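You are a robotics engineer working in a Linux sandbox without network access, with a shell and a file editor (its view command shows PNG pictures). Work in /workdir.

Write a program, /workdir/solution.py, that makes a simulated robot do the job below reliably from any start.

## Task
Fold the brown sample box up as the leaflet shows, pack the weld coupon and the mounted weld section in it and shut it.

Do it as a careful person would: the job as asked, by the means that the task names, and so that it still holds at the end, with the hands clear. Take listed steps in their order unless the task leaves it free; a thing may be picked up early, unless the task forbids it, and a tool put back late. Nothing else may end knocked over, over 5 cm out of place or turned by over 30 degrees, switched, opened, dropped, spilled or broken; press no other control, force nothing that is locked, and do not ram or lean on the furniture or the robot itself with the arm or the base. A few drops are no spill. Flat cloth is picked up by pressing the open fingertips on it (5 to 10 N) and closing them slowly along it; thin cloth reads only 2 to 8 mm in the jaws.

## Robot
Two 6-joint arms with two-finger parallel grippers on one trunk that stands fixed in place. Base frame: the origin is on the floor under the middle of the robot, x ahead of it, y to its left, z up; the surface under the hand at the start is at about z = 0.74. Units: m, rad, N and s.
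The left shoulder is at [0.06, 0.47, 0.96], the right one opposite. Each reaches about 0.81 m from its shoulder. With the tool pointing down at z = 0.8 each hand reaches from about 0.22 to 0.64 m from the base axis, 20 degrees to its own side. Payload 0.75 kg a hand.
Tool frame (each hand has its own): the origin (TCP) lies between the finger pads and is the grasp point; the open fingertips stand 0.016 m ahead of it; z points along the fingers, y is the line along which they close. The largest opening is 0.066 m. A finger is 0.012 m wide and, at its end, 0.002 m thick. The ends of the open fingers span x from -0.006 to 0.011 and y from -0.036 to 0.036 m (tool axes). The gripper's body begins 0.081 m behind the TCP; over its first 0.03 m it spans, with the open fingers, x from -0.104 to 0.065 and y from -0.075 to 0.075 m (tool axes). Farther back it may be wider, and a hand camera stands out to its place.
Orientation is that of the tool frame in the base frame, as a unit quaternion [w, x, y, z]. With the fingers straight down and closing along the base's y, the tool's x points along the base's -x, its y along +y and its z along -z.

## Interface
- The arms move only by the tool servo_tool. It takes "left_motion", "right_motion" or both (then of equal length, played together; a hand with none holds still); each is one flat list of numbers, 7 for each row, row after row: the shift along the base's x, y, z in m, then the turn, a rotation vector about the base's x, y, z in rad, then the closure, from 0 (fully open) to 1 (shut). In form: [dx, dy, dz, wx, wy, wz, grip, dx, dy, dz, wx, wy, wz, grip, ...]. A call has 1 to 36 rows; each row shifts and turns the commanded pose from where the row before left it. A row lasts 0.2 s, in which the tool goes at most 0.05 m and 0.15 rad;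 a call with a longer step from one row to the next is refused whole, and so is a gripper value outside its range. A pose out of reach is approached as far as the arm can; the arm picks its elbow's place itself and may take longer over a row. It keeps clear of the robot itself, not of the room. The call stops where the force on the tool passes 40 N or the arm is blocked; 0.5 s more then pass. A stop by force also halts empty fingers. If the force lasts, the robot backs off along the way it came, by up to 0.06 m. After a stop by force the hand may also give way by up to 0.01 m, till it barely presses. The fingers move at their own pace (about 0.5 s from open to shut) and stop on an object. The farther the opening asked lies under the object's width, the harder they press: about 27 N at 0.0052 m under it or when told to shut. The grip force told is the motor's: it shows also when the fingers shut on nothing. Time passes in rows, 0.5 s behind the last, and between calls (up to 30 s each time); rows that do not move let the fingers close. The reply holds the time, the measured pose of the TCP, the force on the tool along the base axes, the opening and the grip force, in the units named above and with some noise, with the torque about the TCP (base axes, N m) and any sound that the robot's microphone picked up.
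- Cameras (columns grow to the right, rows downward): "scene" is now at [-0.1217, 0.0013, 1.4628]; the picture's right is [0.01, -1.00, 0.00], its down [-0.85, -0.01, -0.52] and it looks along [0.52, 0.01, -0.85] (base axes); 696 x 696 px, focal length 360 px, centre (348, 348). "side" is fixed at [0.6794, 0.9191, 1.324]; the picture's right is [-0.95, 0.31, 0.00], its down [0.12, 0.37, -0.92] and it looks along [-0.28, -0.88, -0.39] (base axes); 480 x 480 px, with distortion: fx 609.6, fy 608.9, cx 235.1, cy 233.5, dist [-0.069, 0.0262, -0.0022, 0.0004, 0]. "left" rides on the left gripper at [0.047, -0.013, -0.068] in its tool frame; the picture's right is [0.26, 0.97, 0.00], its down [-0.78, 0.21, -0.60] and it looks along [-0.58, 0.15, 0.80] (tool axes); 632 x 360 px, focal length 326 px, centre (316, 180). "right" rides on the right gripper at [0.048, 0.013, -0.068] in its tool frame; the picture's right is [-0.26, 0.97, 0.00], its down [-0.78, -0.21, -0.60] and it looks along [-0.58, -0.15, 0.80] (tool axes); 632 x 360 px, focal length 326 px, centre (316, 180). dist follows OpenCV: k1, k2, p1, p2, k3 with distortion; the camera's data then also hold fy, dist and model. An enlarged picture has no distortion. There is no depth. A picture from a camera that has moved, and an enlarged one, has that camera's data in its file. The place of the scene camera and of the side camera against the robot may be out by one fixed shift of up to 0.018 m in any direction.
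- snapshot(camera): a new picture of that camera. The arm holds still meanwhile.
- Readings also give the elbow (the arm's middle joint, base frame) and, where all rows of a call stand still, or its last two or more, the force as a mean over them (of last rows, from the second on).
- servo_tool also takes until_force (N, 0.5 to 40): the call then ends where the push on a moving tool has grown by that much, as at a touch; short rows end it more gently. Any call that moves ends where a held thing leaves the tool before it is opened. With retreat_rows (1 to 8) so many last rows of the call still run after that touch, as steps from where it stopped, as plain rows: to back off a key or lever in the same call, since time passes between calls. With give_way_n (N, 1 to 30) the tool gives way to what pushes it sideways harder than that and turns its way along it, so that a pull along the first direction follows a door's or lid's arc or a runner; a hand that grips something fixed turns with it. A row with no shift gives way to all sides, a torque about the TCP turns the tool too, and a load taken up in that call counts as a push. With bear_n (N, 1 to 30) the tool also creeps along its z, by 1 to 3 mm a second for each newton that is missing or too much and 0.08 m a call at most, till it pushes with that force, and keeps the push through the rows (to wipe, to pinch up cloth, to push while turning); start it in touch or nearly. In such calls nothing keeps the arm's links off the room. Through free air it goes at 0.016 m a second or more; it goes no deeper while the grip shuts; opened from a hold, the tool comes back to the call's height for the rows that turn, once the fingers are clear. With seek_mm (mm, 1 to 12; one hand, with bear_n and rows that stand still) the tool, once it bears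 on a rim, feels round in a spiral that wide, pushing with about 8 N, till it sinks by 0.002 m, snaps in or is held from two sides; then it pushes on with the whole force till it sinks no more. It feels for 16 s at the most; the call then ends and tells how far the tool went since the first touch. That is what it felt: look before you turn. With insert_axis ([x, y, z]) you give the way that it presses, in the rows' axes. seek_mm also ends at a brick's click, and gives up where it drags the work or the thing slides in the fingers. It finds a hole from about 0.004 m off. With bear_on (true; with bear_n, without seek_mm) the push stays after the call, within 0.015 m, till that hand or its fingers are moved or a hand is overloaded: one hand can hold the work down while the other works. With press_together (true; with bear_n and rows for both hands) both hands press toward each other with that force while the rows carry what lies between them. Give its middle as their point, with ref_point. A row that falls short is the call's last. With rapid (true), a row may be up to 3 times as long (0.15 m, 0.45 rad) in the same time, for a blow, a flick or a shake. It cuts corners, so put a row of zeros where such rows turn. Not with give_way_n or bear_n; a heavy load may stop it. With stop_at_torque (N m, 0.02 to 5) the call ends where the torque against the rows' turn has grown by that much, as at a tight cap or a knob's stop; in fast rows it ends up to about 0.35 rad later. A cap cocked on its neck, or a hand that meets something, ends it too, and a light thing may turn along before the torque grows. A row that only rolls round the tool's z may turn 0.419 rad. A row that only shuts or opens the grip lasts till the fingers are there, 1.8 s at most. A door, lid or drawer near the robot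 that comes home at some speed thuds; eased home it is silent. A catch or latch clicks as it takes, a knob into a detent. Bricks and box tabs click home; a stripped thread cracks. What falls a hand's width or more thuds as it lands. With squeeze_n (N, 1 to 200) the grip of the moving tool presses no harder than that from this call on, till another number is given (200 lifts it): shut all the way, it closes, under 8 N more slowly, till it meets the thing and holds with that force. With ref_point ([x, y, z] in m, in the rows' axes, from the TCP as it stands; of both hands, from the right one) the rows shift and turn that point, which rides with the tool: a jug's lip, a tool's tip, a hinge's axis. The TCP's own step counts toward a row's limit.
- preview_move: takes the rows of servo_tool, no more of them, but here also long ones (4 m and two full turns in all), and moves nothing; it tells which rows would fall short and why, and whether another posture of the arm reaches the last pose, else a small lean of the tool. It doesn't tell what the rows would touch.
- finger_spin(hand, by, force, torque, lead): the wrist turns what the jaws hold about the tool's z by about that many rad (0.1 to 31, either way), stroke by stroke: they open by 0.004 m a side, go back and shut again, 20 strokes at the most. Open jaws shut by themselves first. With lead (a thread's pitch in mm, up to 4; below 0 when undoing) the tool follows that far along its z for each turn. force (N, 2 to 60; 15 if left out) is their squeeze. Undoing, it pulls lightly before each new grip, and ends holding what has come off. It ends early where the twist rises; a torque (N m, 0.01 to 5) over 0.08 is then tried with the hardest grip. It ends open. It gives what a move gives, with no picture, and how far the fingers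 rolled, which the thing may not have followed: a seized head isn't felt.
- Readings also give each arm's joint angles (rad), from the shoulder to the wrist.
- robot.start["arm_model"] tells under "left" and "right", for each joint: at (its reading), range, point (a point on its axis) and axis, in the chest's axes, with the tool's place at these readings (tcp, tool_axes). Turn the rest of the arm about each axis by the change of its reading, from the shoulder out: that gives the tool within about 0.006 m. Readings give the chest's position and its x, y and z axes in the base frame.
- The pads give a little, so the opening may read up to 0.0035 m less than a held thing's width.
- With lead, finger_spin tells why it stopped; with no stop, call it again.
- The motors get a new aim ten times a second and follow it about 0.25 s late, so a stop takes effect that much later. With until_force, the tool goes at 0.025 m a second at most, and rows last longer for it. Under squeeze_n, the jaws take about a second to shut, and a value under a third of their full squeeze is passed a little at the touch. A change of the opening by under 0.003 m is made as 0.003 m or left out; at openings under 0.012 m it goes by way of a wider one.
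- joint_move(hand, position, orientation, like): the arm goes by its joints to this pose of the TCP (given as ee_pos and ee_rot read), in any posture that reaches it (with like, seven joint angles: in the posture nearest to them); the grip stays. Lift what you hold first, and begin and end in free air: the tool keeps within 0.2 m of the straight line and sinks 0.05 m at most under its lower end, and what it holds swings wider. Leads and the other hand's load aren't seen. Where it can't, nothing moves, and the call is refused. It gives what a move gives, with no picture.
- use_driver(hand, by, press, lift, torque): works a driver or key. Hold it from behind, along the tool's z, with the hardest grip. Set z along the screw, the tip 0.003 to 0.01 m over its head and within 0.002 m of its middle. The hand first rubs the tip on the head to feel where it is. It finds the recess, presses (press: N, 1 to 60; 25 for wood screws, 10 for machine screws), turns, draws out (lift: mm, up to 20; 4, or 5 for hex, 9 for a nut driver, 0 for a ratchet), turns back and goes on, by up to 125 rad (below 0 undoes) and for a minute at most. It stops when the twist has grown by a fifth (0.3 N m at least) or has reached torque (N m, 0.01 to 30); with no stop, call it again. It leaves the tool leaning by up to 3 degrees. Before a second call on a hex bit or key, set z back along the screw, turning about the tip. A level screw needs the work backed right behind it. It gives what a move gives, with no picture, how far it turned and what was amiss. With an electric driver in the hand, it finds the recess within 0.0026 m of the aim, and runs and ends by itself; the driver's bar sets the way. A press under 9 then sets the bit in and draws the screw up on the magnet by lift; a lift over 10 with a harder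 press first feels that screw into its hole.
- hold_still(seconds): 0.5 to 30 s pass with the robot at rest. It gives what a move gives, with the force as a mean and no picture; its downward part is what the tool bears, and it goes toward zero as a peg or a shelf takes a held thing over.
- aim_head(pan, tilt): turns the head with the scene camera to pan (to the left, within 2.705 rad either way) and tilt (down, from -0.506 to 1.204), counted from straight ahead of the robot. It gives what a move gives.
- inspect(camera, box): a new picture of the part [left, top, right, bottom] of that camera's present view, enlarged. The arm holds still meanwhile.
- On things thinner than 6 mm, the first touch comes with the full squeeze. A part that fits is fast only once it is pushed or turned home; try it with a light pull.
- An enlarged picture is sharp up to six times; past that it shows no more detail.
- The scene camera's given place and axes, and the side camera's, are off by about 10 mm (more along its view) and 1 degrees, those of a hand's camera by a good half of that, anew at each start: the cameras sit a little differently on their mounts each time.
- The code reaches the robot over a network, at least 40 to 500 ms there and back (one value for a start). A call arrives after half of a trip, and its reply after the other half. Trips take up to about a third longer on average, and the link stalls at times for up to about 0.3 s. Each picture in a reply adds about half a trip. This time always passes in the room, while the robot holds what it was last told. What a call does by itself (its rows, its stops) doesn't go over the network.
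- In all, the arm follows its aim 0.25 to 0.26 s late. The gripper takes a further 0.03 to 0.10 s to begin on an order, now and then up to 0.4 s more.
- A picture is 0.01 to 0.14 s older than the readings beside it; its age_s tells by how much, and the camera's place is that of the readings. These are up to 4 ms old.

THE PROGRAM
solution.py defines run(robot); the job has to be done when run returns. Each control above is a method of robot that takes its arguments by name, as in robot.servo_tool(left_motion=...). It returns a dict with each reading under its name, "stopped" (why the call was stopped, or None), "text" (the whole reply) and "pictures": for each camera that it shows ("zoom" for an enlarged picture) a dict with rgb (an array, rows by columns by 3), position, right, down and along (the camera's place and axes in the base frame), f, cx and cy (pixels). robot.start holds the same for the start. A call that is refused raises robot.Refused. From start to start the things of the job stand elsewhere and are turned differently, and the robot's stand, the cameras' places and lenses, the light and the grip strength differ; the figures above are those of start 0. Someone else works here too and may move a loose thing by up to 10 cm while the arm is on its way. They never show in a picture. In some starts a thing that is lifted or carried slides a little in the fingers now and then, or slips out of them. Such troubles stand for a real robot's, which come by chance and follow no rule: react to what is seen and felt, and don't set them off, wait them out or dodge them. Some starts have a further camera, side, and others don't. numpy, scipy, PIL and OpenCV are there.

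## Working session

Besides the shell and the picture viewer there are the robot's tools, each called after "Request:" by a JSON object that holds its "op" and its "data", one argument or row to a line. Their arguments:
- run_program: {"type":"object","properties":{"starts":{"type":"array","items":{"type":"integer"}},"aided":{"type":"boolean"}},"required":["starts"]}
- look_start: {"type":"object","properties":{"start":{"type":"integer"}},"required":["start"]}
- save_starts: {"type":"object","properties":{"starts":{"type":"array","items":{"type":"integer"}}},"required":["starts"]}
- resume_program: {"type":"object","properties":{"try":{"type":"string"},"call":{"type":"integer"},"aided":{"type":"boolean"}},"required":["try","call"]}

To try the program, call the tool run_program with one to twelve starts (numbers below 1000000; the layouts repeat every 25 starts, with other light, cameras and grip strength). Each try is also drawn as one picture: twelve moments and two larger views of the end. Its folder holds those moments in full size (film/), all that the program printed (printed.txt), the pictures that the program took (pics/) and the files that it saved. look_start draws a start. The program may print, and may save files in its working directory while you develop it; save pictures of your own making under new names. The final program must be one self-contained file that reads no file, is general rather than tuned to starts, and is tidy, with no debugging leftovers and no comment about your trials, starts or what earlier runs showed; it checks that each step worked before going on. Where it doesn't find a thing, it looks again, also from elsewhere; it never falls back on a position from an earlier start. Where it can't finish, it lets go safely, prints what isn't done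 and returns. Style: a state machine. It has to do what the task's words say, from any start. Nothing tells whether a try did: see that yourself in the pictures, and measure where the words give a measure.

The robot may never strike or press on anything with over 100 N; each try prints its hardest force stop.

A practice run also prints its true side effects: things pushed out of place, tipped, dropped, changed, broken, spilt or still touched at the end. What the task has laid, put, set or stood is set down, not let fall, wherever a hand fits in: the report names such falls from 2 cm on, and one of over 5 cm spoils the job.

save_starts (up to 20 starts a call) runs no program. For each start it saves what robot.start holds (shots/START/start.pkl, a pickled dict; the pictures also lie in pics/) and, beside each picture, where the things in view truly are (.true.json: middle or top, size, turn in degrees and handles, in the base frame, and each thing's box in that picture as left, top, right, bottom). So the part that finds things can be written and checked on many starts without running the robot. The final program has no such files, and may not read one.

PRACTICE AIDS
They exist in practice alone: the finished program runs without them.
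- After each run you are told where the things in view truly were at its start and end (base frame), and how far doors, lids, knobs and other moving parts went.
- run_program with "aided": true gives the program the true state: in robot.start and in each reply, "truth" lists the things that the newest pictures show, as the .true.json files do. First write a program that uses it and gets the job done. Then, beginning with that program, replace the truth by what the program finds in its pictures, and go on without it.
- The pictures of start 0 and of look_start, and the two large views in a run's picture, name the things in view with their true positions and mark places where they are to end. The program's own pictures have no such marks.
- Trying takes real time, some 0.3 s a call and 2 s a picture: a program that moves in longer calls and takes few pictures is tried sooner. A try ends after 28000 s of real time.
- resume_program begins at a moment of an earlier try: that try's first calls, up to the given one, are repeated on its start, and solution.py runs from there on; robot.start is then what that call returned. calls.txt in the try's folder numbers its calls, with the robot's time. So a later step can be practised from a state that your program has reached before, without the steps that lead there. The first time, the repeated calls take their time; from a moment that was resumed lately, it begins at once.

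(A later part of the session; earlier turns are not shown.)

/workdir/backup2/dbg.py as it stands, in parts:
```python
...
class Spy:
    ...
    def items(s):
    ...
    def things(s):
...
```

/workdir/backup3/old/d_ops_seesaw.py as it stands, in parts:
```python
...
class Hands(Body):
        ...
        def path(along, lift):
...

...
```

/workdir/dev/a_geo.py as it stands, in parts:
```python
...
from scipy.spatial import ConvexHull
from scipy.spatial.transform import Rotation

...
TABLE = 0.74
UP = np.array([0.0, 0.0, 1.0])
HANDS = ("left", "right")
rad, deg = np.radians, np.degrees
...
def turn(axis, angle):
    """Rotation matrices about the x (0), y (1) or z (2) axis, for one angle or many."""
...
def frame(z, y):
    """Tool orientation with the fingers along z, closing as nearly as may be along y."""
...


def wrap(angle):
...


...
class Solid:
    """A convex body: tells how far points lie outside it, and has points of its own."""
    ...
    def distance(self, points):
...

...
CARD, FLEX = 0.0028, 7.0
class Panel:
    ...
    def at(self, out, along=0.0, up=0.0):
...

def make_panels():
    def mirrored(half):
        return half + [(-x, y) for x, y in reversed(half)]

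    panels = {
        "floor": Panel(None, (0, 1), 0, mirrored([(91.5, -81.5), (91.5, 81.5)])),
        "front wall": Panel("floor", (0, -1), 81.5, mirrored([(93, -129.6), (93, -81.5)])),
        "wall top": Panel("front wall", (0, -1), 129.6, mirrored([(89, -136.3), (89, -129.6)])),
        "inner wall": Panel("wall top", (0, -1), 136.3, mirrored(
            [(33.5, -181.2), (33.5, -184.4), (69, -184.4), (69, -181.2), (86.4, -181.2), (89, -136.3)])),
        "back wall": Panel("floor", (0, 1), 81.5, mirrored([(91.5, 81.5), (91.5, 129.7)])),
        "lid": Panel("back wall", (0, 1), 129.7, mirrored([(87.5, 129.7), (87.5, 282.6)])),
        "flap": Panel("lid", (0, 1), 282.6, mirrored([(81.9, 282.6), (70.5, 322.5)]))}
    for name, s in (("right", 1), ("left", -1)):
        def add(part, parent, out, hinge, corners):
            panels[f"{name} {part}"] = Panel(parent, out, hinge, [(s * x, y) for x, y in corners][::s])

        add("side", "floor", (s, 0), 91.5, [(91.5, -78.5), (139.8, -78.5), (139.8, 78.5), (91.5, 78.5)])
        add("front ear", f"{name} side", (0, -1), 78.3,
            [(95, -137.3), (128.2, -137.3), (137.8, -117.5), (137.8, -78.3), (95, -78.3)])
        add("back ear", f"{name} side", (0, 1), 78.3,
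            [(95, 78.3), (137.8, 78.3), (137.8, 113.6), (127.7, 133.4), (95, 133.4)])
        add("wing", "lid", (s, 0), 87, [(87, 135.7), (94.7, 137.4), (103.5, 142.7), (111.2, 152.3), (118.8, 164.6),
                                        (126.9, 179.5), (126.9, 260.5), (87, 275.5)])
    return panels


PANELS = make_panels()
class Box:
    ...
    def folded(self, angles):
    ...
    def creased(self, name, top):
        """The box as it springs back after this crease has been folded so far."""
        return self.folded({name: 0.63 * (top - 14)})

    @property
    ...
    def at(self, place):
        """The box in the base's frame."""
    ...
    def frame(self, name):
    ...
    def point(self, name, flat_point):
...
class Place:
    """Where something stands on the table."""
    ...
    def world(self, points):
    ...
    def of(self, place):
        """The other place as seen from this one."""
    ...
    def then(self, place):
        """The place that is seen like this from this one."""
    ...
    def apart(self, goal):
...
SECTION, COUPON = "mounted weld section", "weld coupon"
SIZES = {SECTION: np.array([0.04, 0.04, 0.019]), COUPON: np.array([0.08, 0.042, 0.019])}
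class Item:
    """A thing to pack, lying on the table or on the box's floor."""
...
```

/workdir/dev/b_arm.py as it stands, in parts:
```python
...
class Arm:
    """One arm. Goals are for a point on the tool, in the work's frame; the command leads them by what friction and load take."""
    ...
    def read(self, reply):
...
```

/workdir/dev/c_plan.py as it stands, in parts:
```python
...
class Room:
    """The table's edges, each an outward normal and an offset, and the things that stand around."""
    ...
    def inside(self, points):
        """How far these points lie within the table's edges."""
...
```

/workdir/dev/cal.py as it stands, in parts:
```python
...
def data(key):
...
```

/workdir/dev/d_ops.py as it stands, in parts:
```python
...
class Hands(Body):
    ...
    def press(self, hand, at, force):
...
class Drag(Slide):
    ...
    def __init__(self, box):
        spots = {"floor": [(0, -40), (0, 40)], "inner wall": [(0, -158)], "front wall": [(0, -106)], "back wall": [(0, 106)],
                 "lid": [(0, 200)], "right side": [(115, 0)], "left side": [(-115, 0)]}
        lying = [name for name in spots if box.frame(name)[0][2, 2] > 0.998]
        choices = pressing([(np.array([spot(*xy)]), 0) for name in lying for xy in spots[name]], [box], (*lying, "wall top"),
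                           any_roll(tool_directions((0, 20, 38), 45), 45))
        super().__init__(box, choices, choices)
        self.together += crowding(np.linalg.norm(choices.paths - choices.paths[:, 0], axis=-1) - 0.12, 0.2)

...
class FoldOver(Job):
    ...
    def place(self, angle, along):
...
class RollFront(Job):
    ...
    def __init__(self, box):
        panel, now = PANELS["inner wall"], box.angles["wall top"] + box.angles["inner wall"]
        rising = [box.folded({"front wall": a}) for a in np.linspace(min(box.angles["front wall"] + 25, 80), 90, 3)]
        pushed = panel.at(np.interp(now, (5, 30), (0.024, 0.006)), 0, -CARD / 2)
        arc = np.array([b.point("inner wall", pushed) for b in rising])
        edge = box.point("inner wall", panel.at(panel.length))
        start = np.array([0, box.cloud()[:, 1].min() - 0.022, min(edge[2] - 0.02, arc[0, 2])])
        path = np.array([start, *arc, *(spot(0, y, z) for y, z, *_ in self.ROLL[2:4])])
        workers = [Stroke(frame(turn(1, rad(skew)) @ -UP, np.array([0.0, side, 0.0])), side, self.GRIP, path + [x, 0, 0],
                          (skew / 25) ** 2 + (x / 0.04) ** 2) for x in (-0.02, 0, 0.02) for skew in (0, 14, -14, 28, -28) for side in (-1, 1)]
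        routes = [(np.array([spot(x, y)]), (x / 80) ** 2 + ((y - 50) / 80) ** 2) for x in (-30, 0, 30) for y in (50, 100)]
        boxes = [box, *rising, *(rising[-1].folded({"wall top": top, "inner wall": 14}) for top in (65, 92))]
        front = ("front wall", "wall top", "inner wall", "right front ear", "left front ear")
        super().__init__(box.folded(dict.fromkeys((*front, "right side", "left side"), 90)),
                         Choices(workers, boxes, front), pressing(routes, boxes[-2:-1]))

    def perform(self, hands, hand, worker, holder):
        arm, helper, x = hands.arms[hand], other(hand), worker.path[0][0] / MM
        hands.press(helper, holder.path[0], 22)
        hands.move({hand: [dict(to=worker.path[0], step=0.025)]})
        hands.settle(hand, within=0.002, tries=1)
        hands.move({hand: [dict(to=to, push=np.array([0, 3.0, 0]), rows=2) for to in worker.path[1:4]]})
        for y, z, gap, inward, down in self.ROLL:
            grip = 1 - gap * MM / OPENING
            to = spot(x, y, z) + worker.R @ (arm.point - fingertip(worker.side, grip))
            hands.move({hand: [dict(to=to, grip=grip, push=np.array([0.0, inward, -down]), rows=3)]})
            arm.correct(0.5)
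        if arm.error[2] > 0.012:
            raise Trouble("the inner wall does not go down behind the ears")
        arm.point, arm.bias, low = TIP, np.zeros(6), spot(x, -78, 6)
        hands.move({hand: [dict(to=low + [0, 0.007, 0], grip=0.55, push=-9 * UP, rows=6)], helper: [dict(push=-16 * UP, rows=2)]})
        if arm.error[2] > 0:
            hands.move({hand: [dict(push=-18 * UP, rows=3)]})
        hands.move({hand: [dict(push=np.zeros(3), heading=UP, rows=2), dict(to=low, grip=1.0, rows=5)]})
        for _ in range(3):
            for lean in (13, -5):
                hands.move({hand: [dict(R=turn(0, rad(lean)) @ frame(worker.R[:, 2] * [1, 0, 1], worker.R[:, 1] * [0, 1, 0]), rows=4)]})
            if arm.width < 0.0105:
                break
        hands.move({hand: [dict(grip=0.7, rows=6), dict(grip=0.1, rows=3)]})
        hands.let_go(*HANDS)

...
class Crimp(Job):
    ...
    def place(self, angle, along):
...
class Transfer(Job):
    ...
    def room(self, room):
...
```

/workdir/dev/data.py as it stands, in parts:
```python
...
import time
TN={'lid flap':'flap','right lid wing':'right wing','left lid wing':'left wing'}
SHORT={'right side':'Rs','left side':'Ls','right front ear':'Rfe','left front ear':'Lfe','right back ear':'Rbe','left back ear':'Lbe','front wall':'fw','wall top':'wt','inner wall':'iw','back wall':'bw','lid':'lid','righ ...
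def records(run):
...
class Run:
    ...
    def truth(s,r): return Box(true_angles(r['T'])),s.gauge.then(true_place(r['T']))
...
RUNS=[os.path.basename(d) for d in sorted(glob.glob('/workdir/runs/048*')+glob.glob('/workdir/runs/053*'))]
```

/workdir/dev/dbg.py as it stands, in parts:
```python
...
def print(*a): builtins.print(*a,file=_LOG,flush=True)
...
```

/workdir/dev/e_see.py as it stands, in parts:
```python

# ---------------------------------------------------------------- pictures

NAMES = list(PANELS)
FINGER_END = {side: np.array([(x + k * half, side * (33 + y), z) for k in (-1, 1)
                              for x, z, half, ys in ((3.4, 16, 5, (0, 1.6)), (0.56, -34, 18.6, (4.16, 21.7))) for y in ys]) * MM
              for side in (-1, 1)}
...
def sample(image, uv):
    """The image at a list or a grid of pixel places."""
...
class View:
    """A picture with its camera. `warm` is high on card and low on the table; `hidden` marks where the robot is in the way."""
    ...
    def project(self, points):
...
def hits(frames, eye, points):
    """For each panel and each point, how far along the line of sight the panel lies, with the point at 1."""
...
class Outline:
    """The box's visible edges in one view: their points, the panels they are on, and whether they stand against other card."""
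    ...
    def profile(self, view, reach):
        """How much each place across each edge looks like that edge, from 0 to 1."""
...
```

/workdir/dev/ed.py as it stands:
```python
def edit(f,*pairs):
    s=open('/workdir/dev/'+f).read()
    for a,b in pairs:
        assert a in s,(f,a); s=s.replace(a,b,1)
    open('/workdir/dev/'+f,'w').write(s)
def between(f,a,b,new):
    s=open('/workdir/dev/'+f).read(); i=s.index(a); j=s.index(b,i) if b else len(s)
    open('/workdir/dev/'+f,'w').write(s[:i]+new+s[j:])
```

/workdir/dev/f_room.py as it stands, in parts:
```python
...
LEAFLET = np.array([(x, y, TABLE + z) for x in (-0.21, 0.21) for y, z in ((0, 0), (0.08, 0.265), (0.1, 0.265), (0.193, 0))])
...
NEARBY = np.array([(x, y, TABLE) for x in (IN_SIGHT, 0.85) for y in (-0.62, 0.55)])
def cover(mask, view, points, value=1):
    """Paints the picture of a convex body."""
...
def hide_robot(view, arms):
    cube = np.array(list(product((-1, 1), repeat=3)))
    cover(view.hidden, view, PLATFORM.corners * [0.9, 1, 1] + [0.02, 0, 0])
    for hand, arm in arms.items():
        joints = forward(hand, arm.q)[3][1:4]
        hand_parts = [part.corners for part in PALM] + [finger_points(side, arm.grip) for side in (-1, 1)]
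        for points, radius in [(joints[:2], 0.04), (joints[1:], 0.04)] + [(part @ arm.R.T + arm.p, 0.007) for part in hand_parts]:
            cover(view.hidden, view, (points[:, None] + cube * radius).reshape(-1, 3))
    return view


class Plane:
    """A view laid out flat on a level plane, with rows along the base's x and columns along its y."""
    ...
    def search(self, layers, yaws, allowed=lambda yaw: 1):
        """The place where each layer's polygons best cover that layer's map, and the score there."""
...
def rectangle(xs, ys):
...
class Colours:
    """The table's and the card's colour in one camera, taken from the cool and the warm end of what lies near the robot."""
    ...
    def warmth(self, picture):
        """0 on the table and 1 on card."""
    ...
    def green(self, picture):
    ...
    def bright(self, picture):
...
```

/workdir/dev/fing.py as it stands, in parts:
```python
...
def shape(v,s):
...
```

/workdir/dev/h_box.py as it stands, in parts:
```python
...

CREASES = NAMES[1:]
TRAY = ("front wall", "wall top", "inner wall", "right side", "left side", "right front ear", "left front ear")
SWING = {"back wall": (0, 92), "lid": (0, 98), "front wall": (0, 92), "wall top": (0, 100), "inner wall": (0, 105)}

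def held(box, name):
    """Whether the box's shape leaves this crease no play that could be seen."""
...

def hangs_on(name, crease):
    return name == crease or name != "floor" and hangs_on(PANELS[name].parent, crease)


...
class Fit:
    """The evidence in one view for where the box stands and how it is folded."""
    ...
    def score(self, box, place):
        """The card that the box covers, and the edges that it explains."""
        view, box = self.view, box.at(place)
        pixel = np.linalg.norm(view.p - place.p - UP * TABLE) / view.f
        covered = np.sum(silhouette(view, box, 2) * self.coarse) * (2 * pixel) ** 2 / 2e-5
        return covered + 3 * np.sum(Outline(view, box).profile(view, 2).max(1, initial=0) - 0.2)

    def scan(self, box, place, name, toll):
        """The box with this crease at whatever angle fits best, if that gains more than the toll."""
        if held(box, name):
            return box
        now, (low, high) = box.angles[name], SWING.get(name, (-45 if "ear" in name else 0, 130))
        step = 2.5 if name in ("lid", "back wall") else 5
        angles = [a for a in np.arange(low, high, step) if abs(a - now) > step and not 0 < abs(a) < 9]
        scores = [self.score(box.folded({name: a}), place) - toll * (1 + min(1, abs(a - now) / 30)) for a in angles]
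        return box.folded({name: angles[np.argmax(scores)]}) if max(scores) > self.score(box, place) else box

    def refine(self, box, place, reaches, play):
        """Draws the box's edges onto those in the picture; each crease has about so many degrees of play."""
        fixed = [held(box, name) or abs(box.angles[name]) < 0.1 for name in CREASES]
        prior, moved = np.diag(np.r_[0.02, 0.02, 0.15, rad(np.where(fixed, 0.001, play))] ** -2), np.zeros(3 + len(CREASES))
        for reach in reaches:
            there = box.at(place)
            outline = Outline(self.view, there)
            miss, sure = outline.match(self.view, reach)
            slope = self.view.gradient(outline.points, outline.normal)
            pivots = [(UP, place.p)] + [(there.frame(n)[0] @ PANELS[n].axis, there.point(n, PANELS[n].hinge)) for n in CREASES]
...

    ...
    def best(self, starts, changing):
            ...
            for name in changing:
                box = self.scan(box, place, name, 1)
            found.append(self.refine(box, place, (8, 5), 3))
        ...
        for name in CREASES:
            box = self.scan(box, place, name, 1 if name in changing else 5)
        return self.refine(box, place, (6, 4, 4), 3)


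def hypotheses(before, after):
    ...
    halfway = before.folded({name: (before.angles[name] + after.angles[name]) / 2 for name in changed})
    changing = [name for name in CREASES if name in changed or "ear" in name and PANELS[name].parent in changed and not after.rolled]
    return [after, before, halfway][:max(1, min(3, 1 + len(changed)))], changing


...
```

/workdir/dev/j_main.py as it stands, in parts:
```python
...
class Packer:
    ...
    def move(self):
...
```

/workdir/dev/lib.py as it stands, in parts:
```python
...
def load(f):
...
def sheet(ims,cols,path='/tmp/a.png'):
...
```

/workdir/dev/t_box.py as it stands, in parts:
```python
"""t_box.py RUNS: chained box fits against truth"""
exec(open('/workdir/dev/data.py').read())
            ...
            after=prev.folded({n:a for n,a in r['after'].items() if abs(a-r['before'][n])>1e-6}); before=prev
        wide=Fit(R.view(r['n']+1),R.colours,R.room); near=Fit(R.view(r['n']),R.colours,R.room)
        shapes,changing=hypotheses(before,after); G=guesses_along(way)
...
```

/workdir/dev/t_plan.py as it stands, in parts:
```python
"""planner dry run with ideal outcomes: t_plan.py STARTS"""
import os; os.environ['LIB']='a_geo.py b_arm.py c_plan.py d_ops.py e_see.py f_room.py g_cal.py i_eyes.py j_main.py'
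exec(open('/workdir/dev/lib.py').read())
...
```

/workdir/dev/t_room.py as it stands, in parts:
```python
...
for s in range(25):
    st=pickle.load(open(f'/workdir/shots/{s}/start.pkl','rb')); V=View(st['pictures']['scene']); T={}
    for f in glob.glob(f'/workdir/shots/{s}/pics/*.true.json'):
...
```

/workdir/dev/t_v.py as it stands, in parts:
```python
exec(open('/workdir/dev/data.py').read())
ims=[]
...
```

```bash
cd /workdir/dev; python3 - <<'E'
from ed import *
edit('d_ops.py',('''        for _ in range(3):
            for lean in (13, -5):
''','''        hands.sounds = ""
        for back in (-6, -9, -11, -11):
            for lean in (13, back):
'''),('''            if arm.width < 0.0105:
''','''            if "click" in hands.sounds:
'''))
edit('d_ops.py',('''        hands.move({hand: [dict(push=np.zeros(3), heading=UP, rows=2), dict(to=low, grip=1.0, rows=5)]})
        hands.sounds = ""
''','''        hands.move({hand: [dict(push=np.zeros(3), heading=UP, rows=2), dict(to=low, grip=1.0, rows=5)]})
'''),('''        hands.press(helper, holder.path[0], 22)
''','''        hands.press(helper, holder.path[0], 22)
        hands.sounds = ""
'''))
edit('e_see.py',('''NAMES = list(PANELS)
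''','''NAMES = list(PANELS)
CREASES = NAMES[1:]
'''))
edit('h_box.py',('CREASES = NAMES[1:]\n',''),
('''        return covered + 3 * np.sum(Outline(view, box).profile(view, 2).max(1, initial=0) - 0.2)
''','''        outline = Outline(view, box)
        crowd = np.exp(-cdist(outline.uv, outline.uv, "sqeuclidean") * (pixel / 0.005) ** 2).sum(1)
        return covered + 5 * np.sum((outline.profile(view, 2).max(1, initial=0) - 0.2) / crowd) - self.odd_shades(box)

    def odd_shades(self, box):
        """Card is equally bright on both sides of a flat crease, and seldom so across a folded one."""
        spots = np.array([[box.point(name, panel.at(out, along * panel.width)) for along in (-0.3, -0.1, 0.1, 0.3)]
                          for crease in SHADED for panel in [PANELS[crease]] for name, out in ((crease, 0.018), (panel.parent, -0.018))])
        points, view = spots.reshape(-1, 3), self.view
        reach, uv = hits([box.frame(name) for name in NAMES], view.p, points), view.project(points)
        seen = ((reach.min(0) > 0.993) & (sample(self.card, uv) > 0)).reshape(-1, 2, 4).all(1)
        step = abs(np.diff(sample(view.light, uv).reshape(-1, 2, 4), axis=1)[:, 0])
        angles = np.abs([[box.angles[name]] for name in SHADED])
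        return np.sum(seen * (4 * (angles < 15) * np.clip((step - 0.06) / 0.12, 0, 1) + 2 * (angles > 55) * np.clip((0.07 - step) / 0.05, 0, 1)))
'''),('''SWING = {''','''SHADED = ("front wall", "right side", "left side", "right wing", "left wing", "flap")
SWING = {'''))
edit('a_geo.py',('from scipy.spatial.transform','from scipy.spatial.distance import cdist\nfrom scipy.spatial.transform'))
E
cat > t_mar.py <<'E'
"""margins: true crease state against the flipped one"""
exec(open('/workdir/dev/data.py').read())
from collections import defaultdict
M=defaultdict(list)
for name in sys.argv[1:]:
    name=[r for r in RUNS if r.endswith('start'+name)][-1] if not name.startswith('0') else name
    R=Run(name); last=None
    for k,r in enumerate(R.of('box')):
        tb,tP=R.truth(r)
        if tb.shut or last and last[0].apart(tP)<0.02 and max(abs(last[1].angles[n]-tb.angles[n]) for n in CREASES)<10: continue
        last=tP,tb; A=tb.angles; F=Fit(R.view(r['n']),R.colours,R.room)
        tb=tb.folded({n:0.0 for n in CREASES if abs(A[n])<3}); b,P=F.refine(tb,tP,(5,4),2); s0=F.score(b,P)
        C=[]
        if not tb.rolled:
            if max(A['right front ear'],A['left front ear'])<30: C+=[('right side',85),('left side',85)]
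            if min(A['right side'],A['left side'])>60 and A['front wall']<20: C+=[('right front ear',90),('left front ear',90)]
            if min(A['right front ear'],A['left front ear'])>60: C+=[('front wall',46)]
        else:
            C+=[('right back ear',86),('left back ear',86)]*(A['back wall']<5)
            if min(A['right back ear'],A['left back ear'])>60: C+=[('right wing',95),('left wing',95),('flap',65)]
        for n,up in C:
            isup=A[n]>25; alt=[(-12 if 'ear' in n else 0.0)] if isup else [up]
            f=b.folded({n:alt[0]})
            if 'side' in n: f=f.folded({n.replace('side',e):(0.0 if isup else -12) for e in ('front ear','back ear')})
            f,Q=F.refine(f,P,(6,4),4)
            M[n.replace('right ','').replace('left ',''),isup].append((round(s0-F.score(f,Q)),f'{name[1:3]}.{name[9:]}:{k}{n[0]}'))
for key in sorted(M): print(key,len(M[key]),'median',np.median([m for m,_ in M[key]]),*[f'{m}({w})' for m,w in sorted(M[key])[:6]])
E
(python3 t_mar.py 22 15 14 2 > /tmp/o1 2>&1 &  python3 t_mar.py 17 5 7 048_start15 > /tmp/o2 2>&1; wait); cat /tmp/o1 /tmp/o2
```

```text
('back ear', False) 16 median 68.0 27(48.14:18r) 33(53.15:10r) 35(53.15:11r) 36(48.14:19r) 39(53.22:16r) 41(53.22:17r)
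('back ear', True) 44 median 60.5 14(53.22:23l) 15(48.14:20l) 15(53.22:22l) 15(53.22:26l) 16(53.15:19l) 17(53.15:12l)
('flap', False) 12 median 350.5 207(53.22:21f) 239(53.15:14f) 309(53.15:19f) 331(48.14:21f) 344(53.22:22f) 347(53.22:23f)
('flap', True) 11 median 326.0 94(53.22:28f) 100(53.22:27f) 208(53.22:29f) 261(53.15:23f) 290(53.15:22f) 326(53.22:31f)
('front ear', False) 16 median 41.5 16(48.2:10r) 18(53.15:5r) 19(48.2:9r) 25(53.15:6r) 30(48.14:15r) 33(48.14:14r)
('front ear', True) 16 median 77.0 27(53.22:13r) 28(48.14:16r) 28(53.22:12r) 28(53.22:14r) 31(48.2:12r) 32(53.15:8r)
('front wall', False) 4 median 300.5 279(53.15:8f) 281(48.14:16f) 320(48.2:12f) 432(53.22:14f)
('front wall', True) 7 median 384.0 277(53.15:9f) 294(48.14:17f) 332(48.2:13f) 384(48.2:15f) 412(48.2:19f) 437(48.2:14f)
('side', False) 52 median 96.5 49(53.22:2l) 50(48.14:5l) 52(48.14:3l) 53(48.14:6l) 53(53.15:0r) 56(48.14:12l)
('side', True) 18 median 467.0 52(53.22:8l) 60(53.22:7l) 81(53.22:9l) 111(53.22:11l) 123(53.22:10l) 169(48.14:13l)
('wing', False) 18 median 259.5 -1(53.15:14r) 10(53.22:21r) 59(48.14:21r) 65(53.22:22r) 72(53.15:15r) 119(48.14:22r)
('wing', True) 28 median 148.5 72(53.15:19r) 74(53.15:20r) 76(53.22:30r) 82(53.22:29r) 93(53.22:26r) 94(53.22:23r)
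('back ear', False) 16 median 63.0 30(48.7:11r) 31(53.17:17r) 31(53.17:18r) 31(53.5:11r) 32(48.7:12r) 35(53.5:12r)
('back ear', True) 42 median 68.0 11(53.5:18l) 15(53.5:13l) 16(53.5:14l) 16(53.5:19l) 17(48.7:14l) 19(53.5:20l)
('flap', False) 12 median 374.5 251(48.7:15f) 306(53.5:18f) 348(53.5:14f) 370(53.17:23f) 371(53.17:20f) 371(53.5:15f)
('flap', True) 15 median 341.0 128(53.5:24f) 216(53.5:22f) 234(53.17:31f) 294(53.5:26f) 295(53.17:29f) 320(53.17:32f)
('front ear', False) 14 median 34.5 10(48.7:6r) 13(48.7:5r) 19(53.5:6r) 19(53.5:7r) 23(53.17:10l) 23(53.17:11l)
('front ear', True) 14 median 85.0 29(53.17:14l) 30(53.5:9r) 36(48.7:8r) 41(53.17:13l) 70(53.17:12r) 74(53.17:13r)
('front wall', False) 4 median 327.0 292(53.5:9f) 301(48.7:8f) 353(53.17:13f) 395(53.17:14f)
('front wall', True) 3 median 325.0 307(53.5:10f) 325(48.7:10f) 402(53.17:15f)
('side', False) 34 median 82.5 56(48.15:0r) 63(48.15:2r) 63(53.17:0l) 65(53.17:6l) 65(53.5:0l) 67(48.15:1r)
('side', True) 16 median 569.5 38(53.17:9r) 50(53.17:8r) 59(53.17:10r) 69(48.15:4r) 138(48.15:3r) 165(48.7:5l)
('wing', False) 18 median 201.5 16(48.7:15r) 61(53.5:14r) 79(53.17:20r) 120(53.17:21l) 122(53.17:25r) 150(48.7:16r)
('wing', True) 36 median 165.5 72(53.5:20r) 74(53.5:19r) 79(53.17:33r) 81(53.17:32r) 81(53.5:18r) 87(53.17:31r)
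```

```bash
cd /workdir/dev; python3 - <<'E'
from ed import *
between('h_box.py','    def scan(','    def refine(','''    def scan(self, box, place, name, changing):
        """The box with this crease at whatever angle fits clearly better. One that was not worked on can only have jumped."""
        now, (low, high) = box.angles[name], SWING.get(name, (-45 if "ear" in name else 0, 130))
        step = 2.5 if name in ("lid", "back wall") else 5
        least, toll = (step, 2) if changing else (20, 8)
        boxes = [box.folded({name: a}) for a in np.arange(low, high, step) if abs(a - now) > least and not held(box, name)]
        return max([box, *filter(stays, boxes)], key=lambda b: self.score(b, place) - toll * (b is not box))

''')
edit('h_box.py',('''def hangs_on(''','''def stays(box):
    """The front wall springs back unless the inner wall hooks over the ears."""
    return box.angles["front wall"] < 70 or box.angles["wall top"] + box.angles["inner wall"] > 110


def hangs_on('''),('name, 1)','name, True)'),('name, 1 if name in changing else 5)','name, name in changing)'),
('2 * (angles > 55)','3 * (angles > 55)'),
('''    changing = [name for name in CREASES if name in changed or "ear" in name and PANELS[name].parent in changed and not after.rolled]
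    return [after, before, halfway][:max(1, min(3, 1 + len(changed)))], changing
''','''    return [after, before, halfway] if changed else [after], changed
'''))
edit('a_geo.py',('''        return self.folded({name: 0.63 * (top - 14)})
''','''        splayed = {ear: -12 for ear, panel in PANELS.items() if panel.parent == name and "ear" in ear}
        return self.folded({name: 0.63 * (top - 14), **splayed})
'''))
edit('t_box.py',('''        wide=Fit''','''        for side in ('right side','left side'):
            if after.angles[side]-before.angles[side]>30: after=after.folded({side.replace('side',e):-12 for e in ('front ear','back ear')})
        wide=Fit'''))
E
(python3 t_box.py 053_start22 053_start15 048_start14 048_start2 > /tmp/o1 2>&1 &  python3 t_box.py 053_start17 053_start5 048_start7 048_start15 > /tmp/o2 2>&1; wait); cat /tmp/o1 /tmp/o2 | sed 's/^0.._//'
```

```text
start22 2 110 d=(0.5,0.0,-0.2) ag=0.97 Rs=18/0
start22 3 120 d=(0.5,-0.0,-0.2) ag=0.98 Rs=16/0
start22 4 139 d=(0.4,-0.0,-0.2) ag=0.98 Rs=15/0
start22 5 158 d=(0.4,-0.0,-0.2) ag=0.98 Rs=13/0
start22 23 515 d=(-0.0,-1.4,-0.0) ag=0.99 lid=15/18
start22 24 529 d=(-0.1,-1.6,-0.1) ag=0.99 lid=15/18
start22 25 543 d=(-0.2,-1.4,-0.2) ag=0.99 lid=15/18
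start22 26 577 d=(-0.0,-1.0,-0.2) ag=0.99 lid=15/18
start22 30 656 d=(-1.2,-0.7,-0.3) ag=0.98 bw=21/24 lid=25/22
start22 35 752 d=(-0.4,-0.4,-0.2) ag=0.97 lid=90/95
start22 36 looks 2.6s each
start15 22 554 d=(1.0,-0.0,0.3) ag=0.99 bw=19/23 lid=26/22
start15 23 565 d=(0.7,0.1,0.3) ag=0.99 bw=19/22 lid=26/22
start15 24 582 d=(0.8,0.1,0.2) ag=0.99 bw=19/22 lid=26/22
start15 25 595 d=(0.9,0.1,0.2) ag=0.99 bw=19/22 lid=26/22
start15 26 615 d=(0.7,0.2,0.2) ag=0.99 bw=19/22 lid=26/22
start15 28 669 d=(0.5,0.3,0.2) ag=0.99 bw=83/88 Rbe=83/89
start15 29 674 d=(0.4,0.3,0.1) ag=0.98 bw=83/88 Rbe=83/89
start15 30 looks 2.5s each
start14 30 looks 2.8s each
start2 3 135 d=(-0.2,0.6,-0.2) ag=0.98 bw=-0/5
start2 20 looks 3.6s each
x:0.1+-0.7 y:-0.1+-0.6 yaw:0.0+-0.2 fw:0.2+-0.4 wt:4.9+-5.9 iw:-4.5+-5.3 bw:0.2+-1.4 lid:-0.2+-1.4 fl:-0.5+-1.1 Rs:0.3+-3.3 Rfe:0.3+-1.1 Rbe:-0.2+-1.4 Rw:0.0+-0.6 Ls:0.2+-1.2 Lfe:0.5+-1.0 Lbe:-0.8+-1.4 Lw:-0.9+-1.3 min ag 0.9
start17 24 542 d=(-1.1,0.8,0.0) ag=0.99 lid=15/19
start17 28 617 d=(-1.5,-0.7,0.1) ag=0.99 lid=23/19
start17 29 639 d=(-1.5,-0.9,0.0) ag=0.99 lid=23/21
start17 30 658 d=(-1.5,-1.1,-0.1) ag=0.99 lid=24/21
start17 34 742 d=(0.0,-2.0,-0.0) ag=1.00 lid=99/95
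start17 35 747 d=(0.4,-1.8,-0.0) ag=0.97 lid=101/95
start17 36 looks 2.6s each
start5 21 553 d=(-0.5,-0.2,0.3) ag=0.99 bw=19/21 lid=23/21
start5 29 looks 2.7s each
start7 24 looks 2.9s each
start15 5 looks 2.9s each
x:-0.1+-0.6 y:-0.4+-0.7 yaw:-0.0+-0.2 fw:0.3+-0.3 wt:5.6+-5.9 iw:-5.2+-5.3 bw:0.5+-1.0 lid:-0.3+-1.4 fl:-0.5+-1.2 Rs:0.1+-1.6 Rfe:0.3+-1.0 Rbe:-0.2+-1.2 Rw:-0.1+-0.8 Ls:0.1+-1.4 Lfe:0.4+-0.8 Lbe:-0.4+-1.5 Lw:-1.2+-1.6 min ag 0.91
```

```bash
cd /workdir/dev; sed -i 's/PLATFORM.corners \* \[0.9, 1, 1\] + \[0.02, 0, 0\]/PLATFORM.corners + [0.008, 0, 0]/' f_room.py; cat > t_col.py <<'E'
exec(open('/workdir/dev/data.py').read())
ims=[]
for s in range(25):
    st=pickle.load(open(f'/workdir/shots/{s}/start.pkl','rb')); V=View(st['pictures']['scene']); T={}
    for t in json.load(open(glob.glob(f'/workdir/shots/{s}/pics/*scene*.true.json')[0]))['things']: T[t['name']]=t
    hide_robot(V,{h:Arm(h,st) for h in HANDS}); C=Colours(Plane(V))
    for n in SIZES:
        if n not in T: print(s,n,'not seen'); continue
        l,t_,r,b=T[n]['box'] if 'box' in T[n] else T[n]['picture_box']
        c=int((l+r)/2),int((t_+b)/2); sl=np.s_[max(0,c[1]-30):c[1]+30,max(0,c[0]-30):c[0]+30]
        if n==COUPON:
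            row=[np.uint8(np.clip(V.rgb[sl]*1.3,0,255))]+[np.uint8(np.clip(x[sl]*k+o,0,255))[...,None].repeat(3,2) for x,k,o in ((C.warmth(V),150,50),(C.green(V),1500,80),(C.bright(V),130,140))]
            ims.append(cv2.resize(np.hstack(row),None,fx=2,fy=2))
    print(s,[ (T[n]['centre'][:2]) for n in SIZES if n in T],end=' ')
sheet(ims,4)
E
python3 t_col.py
```

```text
0 [[0.384, 0.005], [0.432, 0.088]] 1 [[0.574, 0.281], [0.362, 0.224]] 2 [[0.578, 0.233], [0.51, 0.349]] 3 [[0.446, 0.36], [0.413, 0.255]] 4 [[0.484, 0.262], [0.34, 0.258]] 5 [[0.318, 0.209], [0.464, 0.272]] 6 [[0.487, 0.238], [0.644, 0.204]] 7 [[0.579, 0.288], [0.312, 0.314]] 8 [[0.532, 0.207], [0.388, 0.246]] 9 [[0.67, 0.137], [0.517, 0.048]] 10 [[0.581, 0.296], [0.434, 0.28]] 11 [[0.345, 0.286], [0.573, 0.251]] 12 [[0.521, 0.313], [0.419, 0.276]] 13 [[0.389, 0.309], [0.522, 0.282]] 14 [[0.618, 0.179], [0.559, 0.104]] 15 [[0.35, 0.33], [0.518, 0.421]] 16 [[0.512, 0.216], [0.49, 0.306]] 17 [[0.623, -0.09], [0.627, 0.124]] 18 [[0.552, 0.218], [0.415, 0.284]] 19 [[0.48, 0.296], [0.418, 0.223]] 20 [[0.592, 0.088], [0.557, 0.194]] 21 [[0.432, 0.24], [0.309, 0.227]] 22 [[0.561, 0.234], [0.266, 0.298]] 23 [[0.501, 0.241], [0.408, 0.263]] 24 [[0.361, 0.294], [0.471, 0.224]] 
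```

View /tmp/a.png

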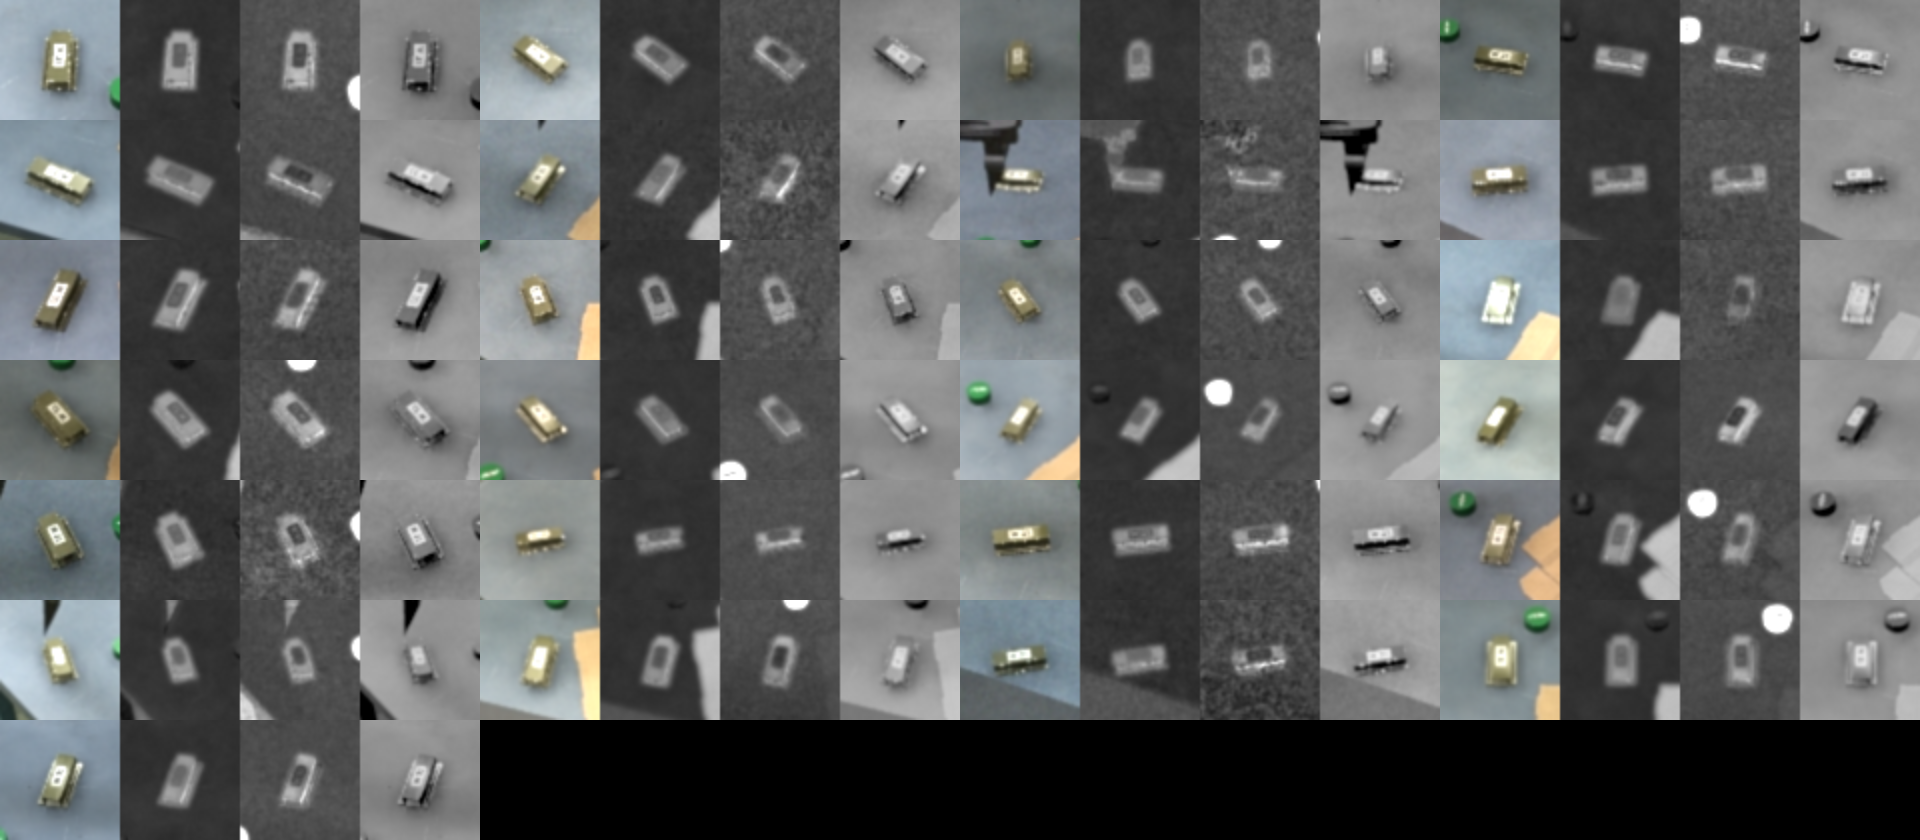

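```bash
cd /workdir/dev; cat > t_v2.py <<'E'
exec(open('/workdir/dev/data.py').read())
ims=[]
for name,ns in (('053_start15',(617,631)),('053_start17',(692,705)),('053_start22',(688,709)),('053_start5',(614,627))):
    R=Run(name); C=R.colours
    for n in ns:
        V=R.view(n)
        row=[np.uint8(np.clip(V.rgb*1.2,0,255))]+[np.uint8(np.clip(x*k+o,0,255))[...,None].repeat(3,2) for x,k,o in ((C.warmth(V),150,50),(C.green(V),1500,100),(C.bright(V),130,140))]
        ims.append(cv2.resize(np.hstack(row),(960,240),interpolation=cv2.INTER_AREA))
sheet(ims,2)
E
python3 t_v2.py
```

```text
(no output)
```

View /tmp/a.png

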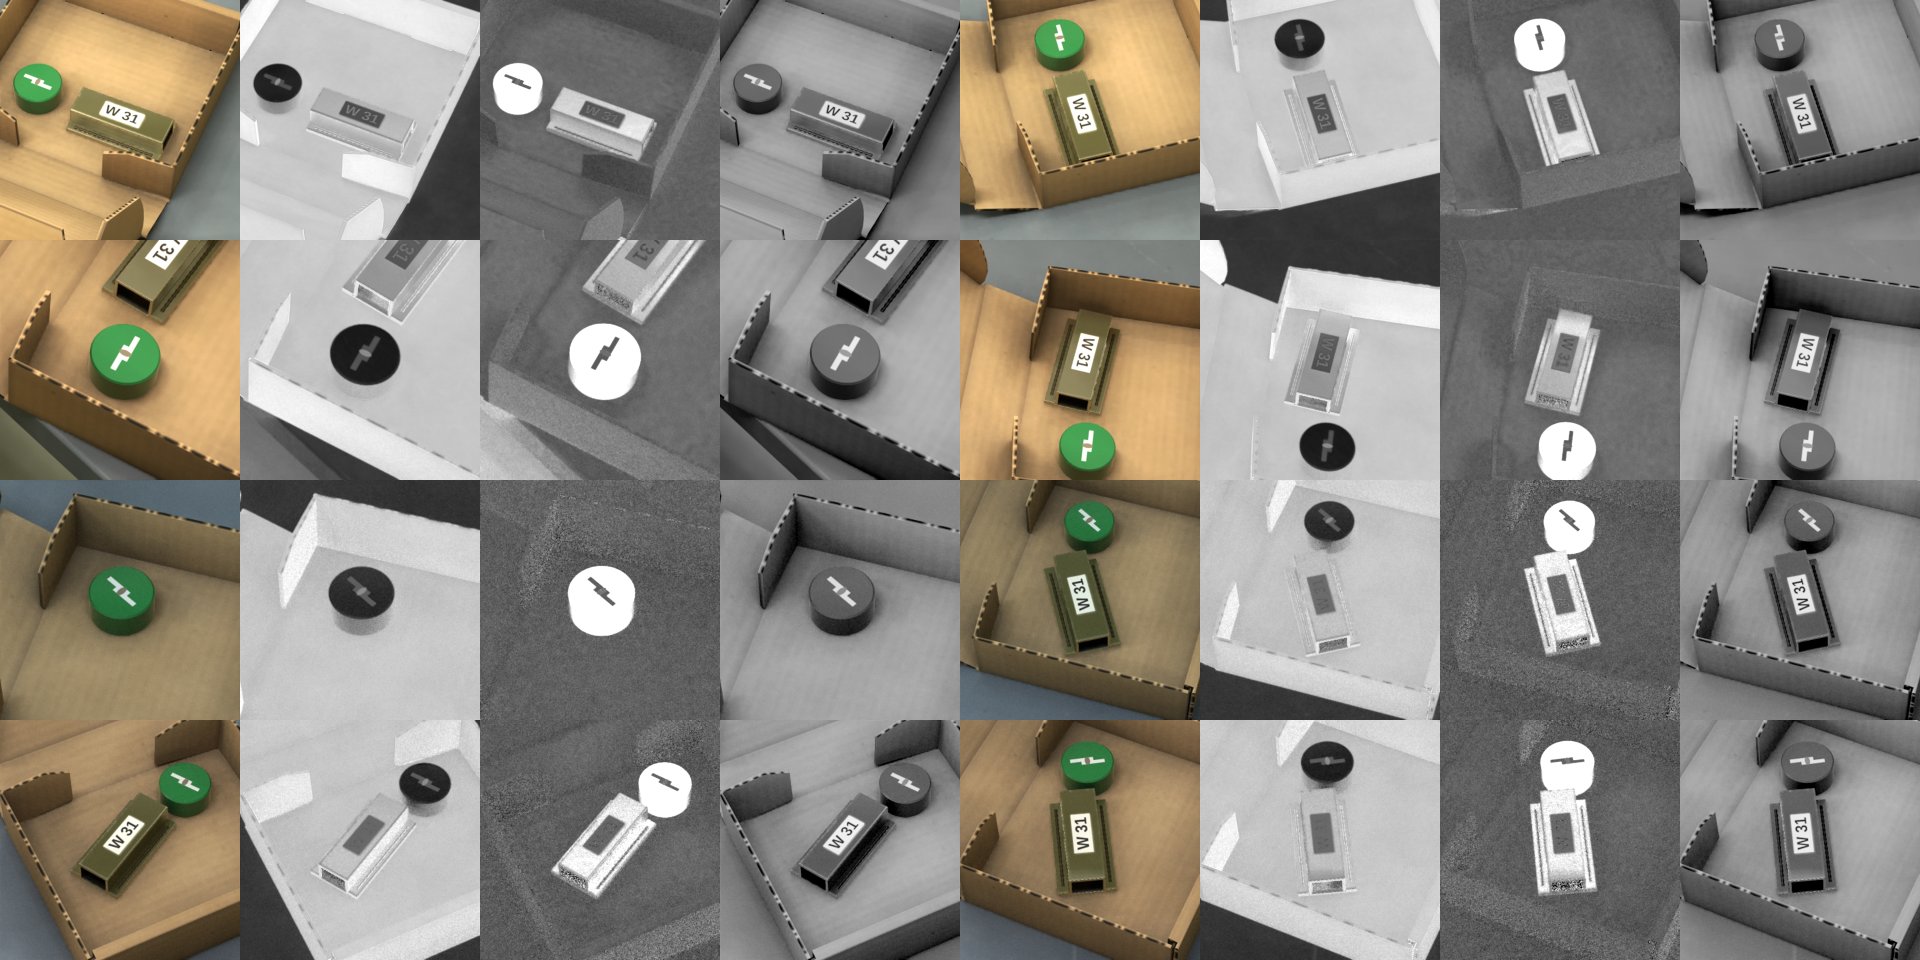

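```bash
cd /workdir/dev; cat >> f_room.py <<'E'


def ring(inner, outer, stretch=(0, 0)):
    """The band between two circles, or between two ovals whose halves are drawn apart by so much."""
    spokes = turn(2, rad(np.arange(7.5, 375, 15)))[:, :2, 0]
    return np.vstack([(spokes * radius + np.sign(spokes) * stretch)[::way] for radius, way in ((outer, 1), (inner, -1))])


def item_layers(name, plane, colours):
    """The section is a green disc with a pale mark; the coupon's top is olive with a white label."""
    green, warmth = colours.green(plane), colours.warmth(plane)
    if name == SECTION:
        body = np.clip(green / 0.06 - 1.5, 0, 1)
        return [(body, [ring(0.014, 0.018)]), (1 - 0.5 * body, [ring(0, 0.004)]), (1 - 0.8 * body, [ring(0.023, 0.028)])]
    body = np.where((warmth > 0.18) & (green < 0.17), np.clip(green / 0.035 - 0.15, -1, 1), -0.3)
    label = np.clip(colours.bright(plane) / 0.3, 0, 1) * np.clip(2.5 - warmth / 0.3, 0, 1) * np.clip(1.3 - green / 0.035, 0, 1)
    ends = [rectangle((s * 0.019, s * 0.038), (-0.011, 0.011)) for s in (-1, 1)]
    return [(body, ends), (0.15 + 0.85 * label, [rectangle((-0.016, 0.016), (-0.007, 0.007))]),
            (0.5 - body, [ring(0.012, 0.018, (0.034, 0.006))])]


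def find_item(name, view, colours, room, near=None):
    """The score and the place of an item: roughly, anywhere on the table, or closely, near where it has been seen."""
    if near:
        plane = Plane(view, near.base + SIZES[name][2], 0.001, near.place.p[:2] + [[-0.07], [0.07]])
    else:
        plane = Plane(view, TABLE + SIZES[name][2], 0.0025, NEARBY[[0, -1], :2])
    free = (room.inside(plane.xy) > 0) * 1.0
    for thing in room.things[1:]:
        free *= thing.distance(np.c_[plane.xy.reshape(-1, 2), np.full(free.size, TABLE + 0.01)]).reshape(free.shape) > 0
    yaws = [0] if name == SECTION else rad(np.arange(0, 180, 2 if near else 10))
    return plane.search(item_layers(name, plane, colours), yaws, lambda yaw: free)
E
cat > t_item.py <<'E'
exec(open('/workdir/dev/data.py').read())
ROOMS=pickle.load(open('rooms.pkl','rb'))
def err(name,P,t,g=Place()):
    d=g.then(Place(*t['centre'][:2],rad(t['yaw']))).of(P); return f"{np.hypot(*d.p[:2])*1000:.0f}mm"+(f" {deg(wrap(2*d.yaw)/2):.0f}d" if name==COUPON else '')
t0=time.process_time()
for s in range(25):
    st=pickle.load(open(f'/workdir/shots/{s}/start.pkl','rb')); V=View(st['pictures']['scene']); E,lp,T=ROOMS[s]
    hide_robot(V,{h:Arm(h,st) for h in HANDS}); C=Colours(Plane(V)); room=Room(E,[Solid(Place(*lp).world(LEAFLET),1)]); out=[]
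    for n in SIZES:
        sc,P=find_item(n,V,C,room); W=copy(V); W.hidden=cover(V.hidden.copy(),V,Item(n,P).corners+(Item(n,P).corners-P.p-UP*0.75)*0.5)
        out.append(f'{sc:.2f} {err(n,P,T[n])} ({find_item(n,W,C,room)[0]:.2f})')
    print(s,' | '.join(out),end='\n' if s%2 else '      ')
print((time.process_time()-t0)/100)
for name in RUNS[4:]:
    R=Run(name); out=[]
    for r in R.of('item'):
        n=r['name']; t=r['T'][n]; P=R.gauge.then(Place(*t['centre'][:2],0)); 
        sc,Q=find_item(n,R.view(r['n']),R.colours,R.room,Item(n,P,TABLE+CARD*(t['centre'][2]>0.751))); out.append(f"{r['n']}{n[0]} {sc:.2f} {err(n,Q,t,R.gauge)}")
    print(name,' | '.join(out))
E
python3 t_item.py
```

```text
0 0.66 18mm (0.07) | 0.25 19mm -10d (0.13)      1 0.46 11mm (0.00) | 0.30 1mm -2d (0.06)
2 0.46 30mm (0.00) | 0.22 34mm -9d (0.07)      3 0.41 30mm (0.01) | 0.29 27mm 5d (0.01)
4 0.45 18mm (0.00) | 0.32 20mm -2d (0.00)      5 0.58 48mm (0.03) | 0.13 51mm -32d (0.00)
6 0.41 5mm (0.00) | 0.10 342mm 8d (0.08)      7 0.35 44mm (0.09) | 0.32 40mm -1d (0.01)
8 0.48 54mm (0.04) | 0.30 47mm 4d (0.09)      9 0.39 8mm (0.01) | 0.28 9mm 8d (0.10)
10 0.39 9mm (0.00) | 0.28 7mm 7d (0.01)      11 0.61 13mm (0.00) | 0.32 24mm 6d (0.09)
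12 0.44 4mm (0.00) | 0.23 4mm 3d (0.04)      13 0.54 34mm (0.05) | 0.26 43mm 7d (0.12)
14 0.40 17mm (0.00) | 0.29 19mm 4d (0.14)      15 0.65 26mm (0.00) | 0.30 35mm -9d (0.09)
16 0.46 15mm (0.00) | 0.27 15mm 8d (0.02)      17 0.58 13mm (0.00) | 0.32 7mm 3d (0.11)
18 0.38 3mm (0.00) | 0.37 2mm -4d (0.03)      19 0.50 54mm (0.00) | 0.26 49mm 0d (0.01)
20 0.55 20mm (0.01) | 0.15 15mm -12d (0.14)      21 0.44 24mm (0.00) | 0.33 16mm 5d (0.01)
22 0.46 12mm (0.00) | 0.35 8mm -12d (0.11)      23 0.47 12mm (0.00) | 0.35 11mm -1d (0.11)
24 0.62 5mm (0.01) | 0.34 7mm -3d (0.07)      0.22776339051
053_start15 68m 0.71 3mm | 69w 0.25 4mm -3d | 597w 0.25 5mm -2d | 617w 0.23 1mm -2d | 630m 0.74 1mm | 631w 0.23 1mm 4d | 671m 0.00 99mm | 672w 0.00 61mm 85d
053_start17 68m 0.73 1mm | 69w 0.30 2mm 2d | 671m 0.78 2mm | 692m 0.83 2mm | 704m 0.83 2mm | 705w 0.22 2mm -5d | 744m 0.00 99mm | 745w 0.00 34mm 5d
053_start22 67m 0.71 3mm | 68w 0.31 4mm 0d | 122w 0.34 2mm 0d | 160m 0.69 3mm | 688m 0.74 1mm | 709w 0.24 3mm 6d | 749m 0.00 99mm | 750w 0.00 90mm 29d
053_start5 68m 0.72 1mm | 69w 0.27 2mm -0d | 583m 0.73 1mm | 595m 0.72 1mm | 614w 0.29 2mm 1d | 626m 0.75 2mm | 627w 0.26 1mm 2d | 666m 0.00 99mm | 667w 0.00 89mm 49d
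```

```bash
cd /workdir/dev; cat > t_v3.py <<'E'
exec(open('/workdir/dev/data.py').read())
ims=[]
for name,n in (('053_start15',69),('053_start17',69),('053_start22',709),('053_start5',69),('053_start22',68)):
    R=Run(name); r=[r for r in R.of('item') if r['n']==n][0]; t=r['T'][COUPON]; P=R.gauge.then(Place(*t['centre'][:2],rad(t['yaw']))); V=R.view(n)
    g=np.stack(np.meshgrid(np.arange(-0.06,0.06,0.0004),np.arange(-0.05,0.05,0.0004)),-1)
    pts=P.world(np.dstack([g,np.full(g.shape[:2],t['foot_top_z'][1])])); im=np.uint8(np.clip(sample(V.rgb,V.project(pts))*1.3,0,255))
    im[::25,::25]=(255,0,0); im[125,150]=(0,255,255); ims.append(im)
ROOMS=pickle.load(open('rooms.pkl','rb'))
for s in (0,6,14,20,5):
    st=pickle.load(open(f'/workdir/shots/{s}/start.pkl','rb')); V=View(st['pictures']['scene']); E,lp,T=ROOMS[s]
    hide_robot(V,{h:Arm(h,st) for h in HANDS}); C=Colours(Plane(V)); room=Room(E,[Solid(Place(*lp).world(LEAFLET),1)]); n=COUPON
    sc,P=find_item(n,V,C,room)
    if s not in (6,5): V.hidden=cover(V.hidden,V,Item(n,P).corners+(Item(n,P).corners-P.p-UP*0.75)*0.5); sc,P=find_item(n,V,C,room)
    im=np.uint8(np.clip(V.rgb*1.2,0,255)).copy(); u=V.project(Item(n,P).corners)
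    for p in u: cv2.circle(im,(int(p[0]),int(p[1])),1,(255,0,0),-1)
    c=np.clip(u.mean(0).astype(int),[75,62],[620,630]); ims.append(cv2.resize(im[c[1]-62:c[1]+63,c[0]-75:c[0]+75],None,fx=2,fy=2))
sheet(ims,5)
E
python3 t_v3.py
```

```text
(no output)
```

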